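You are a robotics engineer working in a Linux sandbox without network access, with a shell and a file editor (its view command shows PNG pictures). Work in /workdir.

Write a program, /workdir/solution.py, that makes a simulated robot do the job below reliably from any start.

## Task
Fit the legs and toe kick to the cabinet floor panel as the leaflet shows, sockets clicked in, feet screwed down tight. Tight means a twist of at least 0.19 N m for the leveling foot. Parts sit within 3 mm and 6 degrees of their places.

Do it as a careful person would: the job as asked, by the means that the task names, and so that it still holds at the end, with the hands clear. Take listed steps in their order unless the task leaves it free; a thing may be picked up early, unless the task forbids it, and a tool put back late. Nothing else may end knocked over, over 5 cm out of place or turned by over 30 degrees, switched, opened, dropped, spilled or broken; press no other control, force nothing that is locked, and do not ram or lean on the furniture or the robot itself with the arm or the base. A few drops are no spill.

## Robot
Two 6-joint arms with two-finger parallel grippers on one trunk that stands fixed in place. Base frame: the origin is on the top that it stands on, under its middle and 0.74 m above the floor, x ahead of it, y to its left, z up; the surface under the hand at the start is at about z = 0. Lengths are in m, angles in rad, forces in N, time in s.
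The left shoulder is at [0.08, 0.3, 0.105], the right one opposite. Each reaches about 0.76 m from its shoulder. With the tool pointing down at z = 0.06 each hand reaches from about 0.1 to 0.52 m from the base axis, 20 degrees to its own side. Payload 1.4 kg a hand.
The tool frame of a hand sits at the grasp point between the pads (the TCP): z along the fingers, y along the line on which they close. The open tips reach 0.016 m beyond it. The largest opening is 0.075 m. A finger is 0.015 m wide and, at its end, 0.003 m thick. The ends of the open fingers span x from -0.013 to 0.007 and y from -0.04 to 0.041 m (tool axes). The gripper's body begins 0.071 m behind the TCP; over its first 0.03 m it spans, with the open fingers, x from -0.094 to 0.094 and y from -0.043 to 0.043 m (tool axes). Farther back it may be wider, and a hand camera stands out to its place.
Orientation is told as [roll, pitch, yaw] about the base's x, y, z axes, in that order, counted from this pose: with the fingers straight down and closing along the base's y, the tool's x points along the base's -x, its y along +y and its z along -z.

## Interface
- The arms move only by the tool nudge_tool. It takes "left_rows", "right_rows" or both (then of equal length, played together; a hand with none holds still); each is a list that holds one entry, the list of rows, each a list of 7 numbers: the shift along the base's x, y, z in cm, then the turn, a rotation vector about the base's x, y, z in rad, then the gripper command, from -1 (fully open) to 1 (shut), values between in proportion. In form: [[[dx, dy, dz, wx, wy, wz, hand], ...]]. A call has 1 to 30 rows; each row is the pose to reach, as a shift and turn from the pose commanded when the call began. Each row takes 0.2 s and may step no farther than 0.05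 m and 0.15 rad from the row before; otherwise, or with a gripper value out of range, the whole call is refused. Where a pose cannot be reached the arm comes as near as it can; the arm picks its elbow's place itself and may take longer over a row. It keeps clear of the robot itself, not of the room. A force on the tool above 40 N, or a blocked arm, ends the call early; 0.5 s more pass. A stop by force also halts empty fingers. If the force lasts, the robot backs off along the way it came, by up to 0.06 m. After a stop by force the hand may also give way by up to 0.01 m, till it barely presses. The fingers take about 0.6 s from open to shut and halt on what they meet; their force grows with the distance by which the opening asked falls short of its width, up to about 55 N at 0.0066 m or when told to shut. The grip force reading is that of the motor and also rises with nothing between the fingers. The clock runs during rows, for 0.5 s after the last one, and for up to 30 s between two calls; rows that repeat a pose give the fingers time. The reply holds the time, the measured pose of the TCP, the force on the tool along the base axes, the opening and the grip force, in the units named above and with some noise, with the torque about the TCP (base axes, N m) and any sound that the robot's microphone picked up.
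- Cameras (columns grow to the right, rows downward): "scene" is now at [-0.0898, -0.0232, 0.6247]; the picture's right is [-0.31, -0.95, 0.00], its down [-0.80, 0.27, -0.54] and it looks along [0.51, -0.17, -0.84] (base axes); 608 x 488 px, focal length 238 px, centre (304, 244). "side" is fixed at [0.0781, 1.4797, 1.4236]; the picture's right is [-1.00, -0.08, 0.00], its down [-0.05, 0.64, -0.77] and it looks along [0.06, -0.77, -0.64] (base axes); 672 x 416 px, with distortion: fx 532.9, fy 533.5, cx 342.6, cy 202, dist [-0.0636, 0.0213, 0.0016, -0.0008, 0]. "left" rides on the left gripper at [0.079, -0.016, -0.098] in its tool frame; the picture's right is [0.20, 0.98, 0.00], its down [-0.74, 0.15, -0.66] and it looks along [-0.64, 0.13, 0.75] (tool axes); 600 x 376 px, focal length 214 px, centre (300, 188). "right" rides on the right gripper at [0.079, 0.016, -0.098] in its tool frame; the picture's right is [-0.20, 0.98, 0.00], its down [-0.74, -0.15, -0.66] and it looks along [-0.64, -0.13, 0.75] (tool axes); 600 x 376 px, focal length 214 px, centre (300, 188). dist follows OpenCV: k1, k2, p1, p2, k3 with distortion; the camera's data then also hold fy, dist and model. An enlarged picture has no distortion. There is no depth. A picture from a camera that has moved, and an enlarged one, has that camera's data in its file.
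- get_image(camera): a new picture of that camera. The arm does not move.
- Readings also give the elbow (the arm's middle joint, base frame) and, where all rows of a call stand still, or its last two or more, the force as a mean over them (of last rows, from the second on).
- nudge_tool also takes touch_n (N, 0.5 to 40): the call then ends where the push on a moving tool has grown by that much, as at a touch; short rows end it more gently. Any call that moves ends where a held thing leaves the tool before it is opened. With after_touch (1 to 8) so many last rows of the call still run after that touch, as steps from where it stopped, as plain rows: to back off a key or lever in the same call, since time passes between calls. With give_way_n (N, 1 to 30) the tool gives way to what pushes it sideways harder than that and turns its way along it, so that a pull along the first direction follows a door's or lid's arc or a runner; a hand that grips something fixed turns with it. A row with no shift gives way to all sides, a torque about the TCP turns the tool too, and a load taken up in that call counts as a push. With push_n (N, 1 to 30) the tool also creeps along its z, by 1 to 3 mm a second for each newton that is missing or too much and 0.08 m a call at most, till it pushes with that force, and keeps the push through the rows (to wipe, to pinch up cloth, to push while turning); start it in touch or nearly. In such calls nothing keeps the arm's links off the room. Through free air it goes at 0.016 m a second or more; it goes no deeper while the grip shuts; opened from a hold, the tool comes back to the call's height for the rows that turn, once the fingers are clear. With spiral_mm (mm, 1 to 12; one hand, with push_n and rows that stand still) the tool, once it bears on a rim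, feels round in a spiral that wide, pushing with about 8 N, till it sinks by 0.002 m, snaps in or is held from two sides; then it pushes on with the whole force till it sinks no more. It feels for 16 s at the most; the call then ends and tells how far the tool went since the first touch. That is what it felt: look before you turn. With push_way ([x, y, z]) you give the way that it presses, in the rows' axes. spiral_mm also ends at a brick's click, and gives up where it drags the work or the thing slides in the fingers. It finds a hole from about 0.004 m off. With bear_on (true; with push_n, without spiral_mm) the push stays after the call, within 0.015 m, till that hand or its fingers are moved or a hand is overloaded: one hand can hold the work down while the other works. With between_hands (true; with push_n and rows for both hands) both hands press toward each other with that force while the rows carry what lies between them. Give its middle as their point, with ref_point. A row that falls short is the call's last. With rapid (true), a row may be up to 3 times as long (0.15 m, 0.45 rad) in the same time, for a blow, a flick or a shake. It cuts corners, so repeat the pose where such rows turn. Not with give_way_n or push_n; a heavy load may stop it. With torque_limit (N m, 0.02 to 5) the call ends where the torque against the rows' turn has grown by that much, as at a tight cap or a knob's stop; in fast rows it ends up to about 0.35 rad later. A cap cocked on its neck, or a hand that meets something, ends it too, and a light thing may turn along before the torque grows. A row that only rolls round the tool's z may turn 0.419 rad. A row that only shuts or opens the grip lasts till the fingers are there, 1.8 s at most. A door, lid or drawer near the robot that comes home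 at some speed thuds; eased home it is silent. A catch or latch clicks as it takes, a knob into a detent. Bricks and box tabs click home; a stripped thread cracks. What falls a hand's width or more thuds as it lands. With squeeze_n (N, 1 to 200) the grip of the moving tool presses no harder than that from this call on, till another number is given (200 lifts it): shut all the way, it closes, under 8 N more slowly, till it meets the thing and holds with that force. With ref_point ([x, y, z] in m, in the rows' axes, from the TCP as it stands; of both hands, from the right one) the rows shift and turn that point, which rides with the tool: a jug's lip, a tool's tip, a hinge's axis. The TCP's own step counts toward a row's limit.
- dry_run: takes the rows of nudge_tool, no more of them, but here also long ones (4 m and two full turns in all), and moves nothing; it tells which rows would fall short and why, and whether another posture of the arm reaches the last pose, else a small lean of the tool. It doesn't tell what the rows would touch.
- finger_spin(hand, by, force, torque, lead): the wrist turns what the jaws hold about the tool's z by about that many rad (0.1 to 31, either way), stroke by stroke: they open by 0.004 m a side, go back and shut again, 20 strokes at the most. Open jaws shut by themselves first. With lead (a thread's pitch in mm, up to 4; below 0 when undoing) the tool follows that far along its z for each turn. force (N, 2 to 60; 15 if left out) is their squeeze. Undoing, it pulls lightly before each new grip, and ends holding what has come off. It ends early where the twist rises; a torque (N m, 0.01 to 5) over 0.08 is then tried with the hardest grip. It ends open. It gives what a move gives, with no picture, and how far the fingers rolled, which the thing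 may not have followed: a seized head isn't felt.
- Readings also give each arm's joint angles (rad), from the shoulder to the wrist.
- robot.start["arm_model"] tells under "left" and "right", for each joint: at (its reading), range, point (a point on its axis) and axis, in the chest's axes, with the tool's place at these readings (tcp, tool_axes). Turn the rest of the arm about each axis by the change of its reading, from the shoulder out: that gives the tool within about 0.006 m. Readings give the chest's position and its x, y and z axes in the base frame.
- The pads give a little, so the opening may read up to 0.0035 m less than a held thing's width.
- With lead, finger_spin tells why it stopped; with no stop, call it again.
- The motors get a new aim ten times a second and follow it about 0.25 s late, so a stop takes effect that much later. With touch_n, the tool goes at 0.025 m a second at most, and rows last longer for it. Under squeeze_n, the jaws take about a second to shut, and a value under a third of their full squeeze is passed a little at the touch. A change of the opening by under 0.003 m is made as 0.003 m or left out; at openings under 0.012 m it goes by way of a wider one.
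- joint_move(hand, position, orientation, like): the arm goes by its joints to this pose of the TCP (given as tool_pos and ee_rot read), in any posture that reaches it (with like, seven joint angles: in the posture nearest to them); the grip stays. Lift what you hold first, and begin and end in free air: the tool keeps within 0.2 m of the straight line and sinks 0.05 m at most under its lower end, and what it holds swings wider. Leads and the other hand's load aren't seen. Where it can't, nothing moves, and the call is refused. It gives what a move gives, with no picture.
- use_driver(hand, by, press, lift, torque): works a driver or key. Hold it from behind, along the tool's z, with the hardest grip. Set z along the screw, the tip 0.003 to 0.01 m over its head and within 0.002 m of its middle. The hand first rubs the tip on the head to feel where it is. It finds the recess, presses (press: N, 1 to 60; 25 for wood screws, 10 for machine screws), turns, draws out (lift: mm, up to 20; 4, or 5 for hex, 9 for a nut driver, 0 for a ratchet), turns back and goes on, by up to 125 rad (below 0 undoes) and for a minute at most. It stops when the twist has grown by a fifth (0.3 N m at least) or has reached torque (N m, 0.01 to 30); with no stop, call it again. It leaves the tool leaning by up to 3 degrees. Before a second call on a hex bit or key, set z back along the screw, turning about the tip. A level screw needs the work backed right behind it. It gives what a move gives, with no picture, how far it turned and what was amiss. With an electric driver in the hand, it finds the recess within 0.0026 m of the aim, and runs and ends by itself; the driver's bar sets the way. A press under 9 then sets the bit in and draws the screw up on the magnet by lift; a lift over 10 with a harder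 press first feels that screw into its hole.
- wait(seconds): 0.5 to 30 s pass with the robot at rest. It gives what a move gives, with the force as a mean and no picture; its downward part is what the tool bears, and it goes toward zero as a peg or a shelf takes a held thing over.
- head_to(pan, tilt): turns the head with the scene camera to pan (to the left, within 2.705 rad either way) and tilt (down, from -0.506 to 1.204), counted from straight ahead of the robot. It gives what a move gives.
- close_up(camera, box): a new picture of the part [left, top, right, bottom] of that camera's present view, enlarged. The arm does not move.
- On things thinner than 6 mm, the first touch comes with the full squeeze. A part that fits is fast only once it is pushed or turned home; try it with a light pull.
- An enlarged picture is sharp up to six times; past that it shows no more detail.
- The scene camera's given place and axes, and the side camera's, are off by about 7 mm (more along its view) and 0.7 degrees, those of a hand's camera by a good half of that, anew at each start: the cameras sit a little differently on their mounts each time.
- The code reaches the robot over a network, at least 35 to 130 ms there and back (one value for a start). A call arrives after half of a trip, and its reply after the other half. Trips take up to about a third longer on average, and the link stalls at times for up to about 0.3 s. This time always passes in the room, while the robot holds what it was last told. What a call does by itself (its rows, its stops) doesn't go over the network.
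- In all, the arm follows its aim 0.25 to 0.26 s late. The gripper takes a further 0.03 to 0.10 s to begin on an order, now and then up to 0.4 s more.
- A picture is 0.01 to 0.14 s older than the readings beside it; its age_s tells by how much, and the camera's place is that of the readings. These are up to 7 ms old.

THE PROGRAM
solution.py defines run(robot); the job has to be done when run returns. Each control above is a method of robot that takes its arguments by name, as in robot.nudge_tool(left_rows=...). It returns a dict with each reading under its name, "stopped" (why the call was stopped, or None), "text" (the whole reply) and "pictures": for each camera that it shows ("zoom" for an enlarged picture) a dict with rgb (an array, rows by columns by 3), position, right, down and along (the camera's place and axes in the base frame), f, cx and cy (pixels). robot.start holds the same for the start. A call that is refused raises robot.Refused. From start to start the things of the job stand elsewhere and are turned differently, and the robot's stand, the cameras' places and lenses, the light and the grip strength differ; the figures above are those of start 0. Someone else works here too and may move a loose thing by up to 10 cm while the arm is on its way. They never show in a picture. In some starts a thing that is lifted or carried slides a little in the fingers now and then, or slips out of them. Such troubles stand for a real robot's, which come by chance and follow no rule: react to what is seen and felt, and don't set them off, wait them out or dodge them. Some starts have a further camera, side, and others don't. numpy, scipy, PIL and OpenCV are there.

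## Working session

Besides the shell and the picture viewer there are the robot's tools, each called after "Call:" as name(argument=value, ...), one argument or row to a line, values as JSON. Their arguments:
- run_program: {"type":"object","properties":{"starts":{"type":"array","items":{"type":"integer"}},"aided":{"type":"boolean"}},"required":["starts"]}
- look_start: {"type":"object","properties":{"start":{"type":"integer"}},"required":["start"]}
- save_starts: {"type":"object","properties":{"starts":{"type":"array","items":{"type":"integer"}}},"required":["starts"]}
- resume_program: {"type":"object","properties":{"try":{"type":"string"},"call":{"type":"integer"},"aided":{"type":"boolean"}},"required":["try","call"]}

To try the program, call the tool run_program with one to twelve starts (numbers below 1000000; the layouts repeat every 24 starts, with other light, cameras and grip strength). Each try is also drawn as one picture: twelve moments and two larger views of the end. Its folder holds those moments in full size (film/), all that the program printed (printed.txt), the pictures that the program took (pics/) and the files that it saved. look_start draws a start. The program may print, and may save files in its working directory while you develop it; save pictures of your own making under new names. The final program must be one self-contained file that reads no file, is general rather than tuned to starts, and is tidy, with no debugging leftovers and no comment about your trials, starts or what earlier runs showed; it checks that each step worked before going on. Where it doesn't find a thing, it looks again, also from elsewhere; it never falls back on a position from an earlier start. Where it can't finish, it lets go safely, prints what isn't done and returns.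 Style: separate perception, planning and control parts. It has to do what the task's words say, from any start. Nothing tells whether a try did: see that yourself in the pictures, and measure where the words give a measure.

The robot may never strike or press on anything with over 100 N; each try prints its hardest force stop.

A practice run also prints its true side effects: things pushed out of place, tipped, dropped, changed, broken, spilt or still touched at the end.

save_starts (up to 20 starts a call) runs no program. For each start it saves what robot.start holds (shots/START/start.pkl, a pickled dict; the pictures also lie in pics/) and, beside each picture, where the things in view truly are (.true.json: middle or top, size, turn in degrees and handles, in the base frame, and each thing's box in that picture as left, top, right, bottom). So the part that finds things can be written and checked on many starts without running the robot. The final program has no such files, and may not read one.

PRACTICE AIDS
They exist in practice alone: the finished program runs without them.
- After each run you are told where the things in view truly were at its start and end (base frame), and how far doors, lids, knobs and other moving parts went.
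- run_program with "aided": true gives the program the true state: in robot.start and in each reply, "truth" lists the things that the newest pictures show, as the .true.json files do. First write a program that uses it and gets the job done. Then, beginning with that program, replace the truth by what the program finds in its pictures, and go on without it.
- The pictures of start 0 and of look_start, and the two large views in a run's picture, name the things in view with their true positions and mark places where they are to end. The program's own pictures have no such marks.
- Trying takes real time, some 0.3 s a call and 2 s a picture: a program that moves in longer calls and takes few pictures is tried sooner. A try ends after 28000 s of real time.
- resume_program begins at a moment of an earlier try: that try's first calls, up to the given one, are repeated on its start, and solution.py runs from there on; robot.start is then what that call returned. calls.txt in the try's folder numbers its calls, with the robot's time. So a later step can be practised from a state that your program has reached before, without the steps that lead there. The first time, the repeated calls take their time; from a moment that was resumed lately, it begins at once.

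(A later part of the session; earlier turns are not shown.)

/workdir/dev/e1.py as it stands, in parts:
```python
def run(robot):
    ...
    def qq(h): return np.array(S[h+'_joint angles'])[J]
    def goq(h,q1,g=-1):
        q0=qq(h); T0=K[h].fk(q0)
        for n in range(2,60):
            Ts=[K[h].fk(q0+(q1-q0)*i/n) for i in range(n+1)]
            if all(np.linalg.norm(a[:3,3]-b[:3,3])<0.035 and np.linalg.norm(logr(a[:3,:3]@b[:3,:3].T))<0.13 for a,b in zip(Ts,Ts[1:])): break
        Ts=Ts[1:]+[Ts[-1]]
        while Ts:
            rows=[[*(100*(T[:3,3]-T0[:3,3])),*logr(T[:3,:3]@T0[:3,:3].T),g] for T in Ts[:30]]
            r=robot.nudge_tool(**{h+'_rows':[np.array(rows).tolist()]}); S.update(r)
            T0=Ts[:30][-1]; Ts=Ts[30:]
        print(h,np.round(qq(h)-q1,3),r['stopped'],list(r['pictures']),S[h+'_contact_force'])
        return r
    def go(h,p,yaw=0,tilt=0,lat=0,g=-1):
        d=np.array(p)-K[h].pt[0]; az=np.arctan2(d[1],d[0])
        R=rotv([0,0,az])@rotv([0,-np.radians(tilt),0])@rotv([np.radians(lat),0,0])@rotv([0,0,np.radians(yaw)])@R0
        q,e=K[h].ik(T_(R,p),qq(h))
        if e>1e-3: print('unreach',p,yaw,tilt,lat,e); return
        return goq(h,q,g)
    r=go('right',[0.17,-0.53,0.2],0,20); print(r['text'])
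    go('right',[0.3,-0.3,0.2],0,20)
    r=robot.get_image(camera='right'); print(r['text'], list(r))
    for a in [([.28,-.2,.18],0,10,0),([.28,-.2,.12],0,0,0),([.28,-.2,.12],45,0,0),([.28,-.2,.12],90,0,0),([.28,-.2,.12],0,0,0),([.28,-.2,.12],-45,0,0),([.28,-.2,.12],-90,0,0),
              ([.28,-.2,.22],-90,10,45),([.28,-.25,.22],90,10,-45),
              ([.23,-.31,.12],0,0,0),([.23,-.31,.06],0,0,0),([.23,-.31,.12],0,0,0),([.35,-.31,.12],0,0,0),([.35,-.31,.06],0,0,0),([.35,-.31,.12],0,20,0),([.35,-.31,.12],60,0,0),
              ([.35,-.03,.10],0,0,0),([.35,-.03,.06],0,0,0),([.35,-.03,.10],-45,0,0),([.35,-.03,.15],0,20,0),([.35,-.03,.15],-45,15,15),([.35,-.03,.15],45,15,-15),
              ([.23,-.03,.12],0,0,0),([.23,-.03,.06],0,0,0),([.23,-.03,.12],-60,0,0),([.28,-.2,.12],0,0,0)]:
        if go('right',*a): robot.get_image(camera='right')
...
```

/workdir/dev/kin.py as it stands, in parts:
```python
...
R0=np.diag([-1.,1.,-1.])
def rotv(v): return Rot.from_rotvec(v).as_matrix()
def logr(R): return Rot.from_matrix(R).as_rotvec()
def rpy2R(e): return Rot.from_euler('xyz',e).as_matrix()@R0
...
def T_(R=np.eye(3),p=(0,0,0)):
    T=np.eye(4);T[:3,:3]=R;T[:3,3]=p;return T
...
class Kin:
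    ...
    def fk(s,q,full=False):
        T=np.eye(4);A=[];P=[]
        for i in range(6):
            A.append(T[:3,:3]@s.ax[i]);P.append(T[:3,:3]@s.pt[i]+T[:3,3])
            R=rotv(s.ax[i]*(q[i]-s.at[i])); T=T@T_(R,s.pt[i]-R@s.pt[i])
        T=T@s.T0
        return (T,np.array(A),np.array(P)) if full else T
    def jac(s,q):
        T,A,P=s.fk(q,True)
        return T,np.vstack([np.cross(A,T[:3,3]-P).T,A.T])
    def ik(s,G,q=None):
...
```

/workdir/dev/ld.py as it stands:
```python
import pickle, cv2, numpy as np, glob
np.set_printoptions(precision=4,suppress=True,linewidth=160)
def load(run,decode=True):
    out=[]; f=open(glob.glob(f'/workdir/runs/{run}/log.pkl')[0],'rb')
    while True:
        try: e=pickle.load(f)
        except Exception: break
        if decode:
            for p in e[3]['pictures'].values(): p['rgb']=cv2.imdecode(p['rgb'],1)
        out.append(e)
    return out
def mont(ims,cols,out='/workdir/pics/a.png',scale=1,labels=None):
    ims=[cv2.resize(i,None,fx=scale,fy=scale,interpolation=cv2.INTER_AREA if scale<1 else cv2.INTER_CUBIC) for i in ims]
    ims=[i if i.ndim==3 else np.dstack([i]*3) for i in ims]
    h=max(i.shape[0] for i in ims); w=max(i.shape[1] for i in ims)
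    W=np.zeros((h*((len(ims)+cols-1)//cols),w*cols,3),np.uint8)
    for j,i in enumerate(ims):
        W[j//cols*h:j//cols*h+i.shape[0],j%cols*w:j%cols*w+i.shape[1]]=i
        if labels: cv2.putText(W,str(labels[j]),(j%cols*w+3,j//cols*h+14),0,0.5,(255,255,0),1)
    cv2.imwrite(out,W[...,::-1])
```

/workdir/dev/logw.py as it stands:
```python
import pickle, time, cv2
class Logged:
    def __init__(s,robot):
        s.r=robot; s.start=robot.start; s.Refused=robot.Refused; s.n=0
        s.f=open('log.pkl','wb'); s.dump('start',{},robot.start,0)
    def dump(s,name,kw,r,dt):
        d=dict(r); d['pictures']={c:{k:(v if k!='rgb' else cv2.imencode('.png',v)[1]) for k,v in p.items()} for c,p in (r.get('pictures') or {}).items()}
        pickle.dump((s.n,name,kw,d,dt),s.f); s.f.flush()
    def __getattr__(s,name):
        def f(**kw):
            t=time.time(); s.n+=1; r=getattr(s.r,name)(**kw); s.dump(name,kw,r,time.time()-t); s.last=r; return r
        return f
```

View /workdir/pics/a.png

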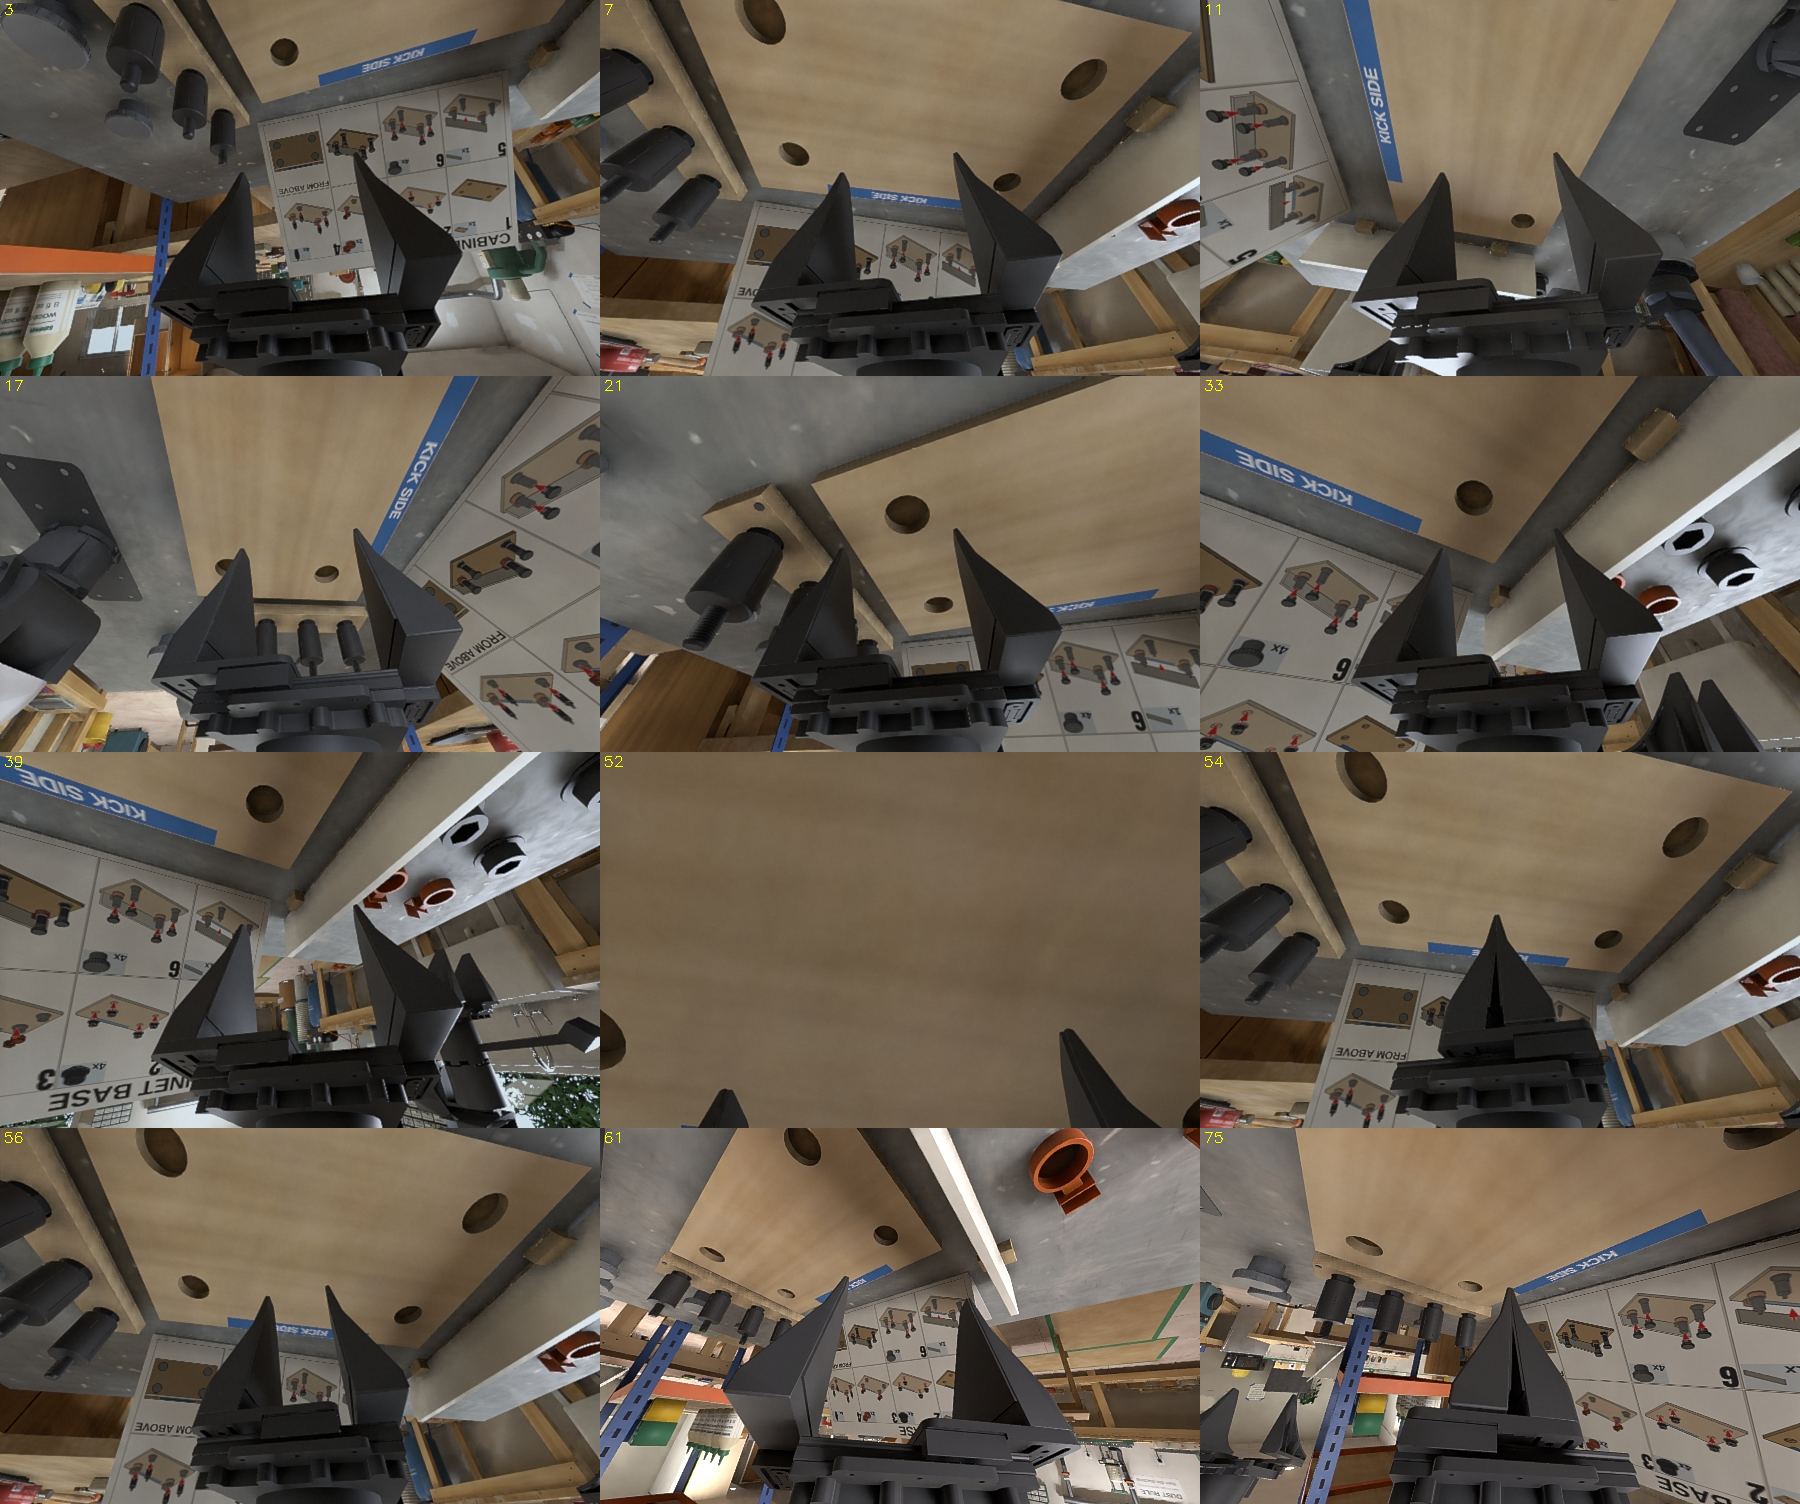

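```bash
cd /workdir/dev; cat > vis0.py <<'E'
import numpy as np, cv2
from kin import *
class Cam:
    def __init__(s,p):
        R=np.array([p['right'],p['down'],p['along']]).T; u,_,vt=np.linalg.svd(R)
        s.T=T_(u@vt,p['position']); s.f=p['f']; s.c=np.array([p['cx'],p['cy']])-0.5; s.rgb=p['rgb']
        s.img=cv2.GaussianBlur(np.log(p['rgb'].astype(np.float32)+25),(0,0),0.7); s.h,s.w=s.img.shape[:2]
    def px(s,P): return P[...,:2]/np.maximum(P[...,2:],1e-3)*s.f+s.c
def inv(T): return T_(T[:3,:3].T,-T[:3,:3].T@T[:3,3])
def ap(T,P): return np.asarray(P)@T[:3,:3].T+T[:3,3]
def circle(r,z,c=(0,0),n=40):
    a=np.arange(n)*2*np.pi/n
    return np.c_[c[0]+r*np.cos(a),c[1]+r*np.sin(a),0*a+z,-np.sin(a),np.cos(a),0*a]
def seg(a,b,n):
    a,b=np.array(a,float),np.array(b,float); t=(np.arange(n)+.5)/n
    return np.c_[a+t[:,None]*(b-a),np.tile((b-a)/np.linalg.norm(b-a),(n,1))]
def poly(v,n): return np.vstack([seg(v[i-1],v[i],n) for i in range(len(v))])
def search(cam,T,E,R,thr=0.02):
    P=ap(T,E[:,:3]); u=cam.px(P); t=cam.px(ap(T,E[:,:3]+1e-4*E[:,3:6]))-u; t/=np.linalg.norm(t,axis=1)[:,None]+1e-12
    n=np.c_[t[:,1],-t[:,0]]; s=np.arange(-R-2,R+3)
    prof=0
    for k in(-2,-1,0,1,2):
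        g=(u[:,None]+s[None,:,None]*n[:,None]+k*t[:,None]).astype(np.float32)
        prof=prof+cv2.remap(cam.img,g[...,0],g[...,1],cv2.INTER_LINEAR,borderMode=cv2.BORDER_REPLICATE)/5
    g=np.sqrt((((prof[:,2:]-prof[:,:-2])/2)**2).mean(2))
    a,b,c=g[:,:-2],g[:,1:-1],g[:,2:]
    pk=(b>=a)&(b>c)&(b>thr)&(b>0.3*b.max(1,keepdims=True))
    off=s[2:-2]+0.5*(a-c)/np.minimum(a-2*b+c,-1e-9)
    off=np.where(pk,off,1e3)
    ok=(P[:,2]>0.03)&(u[:,0]>3)&(u[:,1]>3)&(u[:,0]<cam.w-4)&(u[:,1]<cam.h-4)
    return u,n,off,ok
E
cat > g1.py <<'E'
from vis0 import *; from ld import *; import json
from scipy.optimize import least_squares
p=json.load(open('../runs/003_start1/pics/009_zoom.json')); p['rgb']=cv2.imread('../runs/003_start1/pics/009_zoom.png')[...,::-1]
cam=Cam(p)
def model(g):
    z=0.018
    return np.vstack([poly([(.12,.19,z),(-.12,.19,z),(-.12,-.19,z),(.12,-.19,z)],40)]+[circle(g[3],z,(x,y)) for x in g[:2] for y in(g[2],-g[2])]+[poly([(g[4],g[6],z),(g[5],g[6],z),(g[5],-g[6],z),(g[4],-g[6],z)],8)])
x=np.r_[np.zeros(6),-0.07,0.05,0.14,0.0175,0.09,0.119,0.1]
TT=lambda x: inv(cam.T)@T_(rotv(x[3:6]),x[:3]+[.3,-.17,0])
ok,rv,tv=cv2.solvePnP(np.array([(.12,.19,.018),(-.12,.19,.018),(-.12,-.19,.018),(.12,-.19,.018)]),np.array([(134,188),(190,402),(589,269),(482,95.)]),np.array([[cam.f,0,cam.c[0]],[0,cam.f,cam.c[1]],[0,0,1]]),None,flags=cv2.SOLVEPNP_IPPE)
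W=cam.T@T_(rotv(rv.ravel()),tv.ravel()); x[:3]=W[:3,3]-[.3,-.17,0]; x[3:6]=logr(W[:3,:3])
for R in(10,6,3,2,2):
    u,n,off,ok=search(cam,TT(x),model(x[6:]),R)
    o=off[np.arange(len(u)),np.abs(off).argmin(1)]; ok&=o<100
    r=least_squares(lambda x:(((cam.px(ap(TT(x),model(x[6:])[:,:3]))-u)*n).sum(1)-o)[ok],x,loss='cauchy',f_scale=R/5,x_scale=1e-3); x=r.x
    print(x,ok.sum(),np.median(abs(r.fun)))
E
python3 g1.py
```

```text
[ 0.0106 -0.0048 -0.0037  0.0076  0.0044 -0.0192 -0.0749  0.0553  0.1349  0.0165  0.0996  0.119   0.1   ] 348 0.22831853278478323
[ 0.0106 -0.0048 -0.0035  0.0086  0.0031 -0.0191 -0.075   0.0551  0.135   0.0173  0.0994  0.1189  0.1   ] 352 0.06371950774507013
[ 0.0106 -0.0048 -0.0035  0.0086  0.0026 -0.0191 -0.075   0.0551  0.135   0.0173  0.0993  0.1191  0.0999] 352 0.05250063221432928
[ 0.0106 -0.0048 -0.0035  0.0087  0.0022 -0.019  -0.075   0.055   0.135   0.0173  0.0992  0.1191  0.0999] 352 0.047723956776896066
[ 0.0106 -0.0048 -0.0035  0.0086  0.0021 -0.019  -0.075   0.055   0.135   0.0173  0.0992  0.1189  0.0999] 352 0.046621495774668134
```

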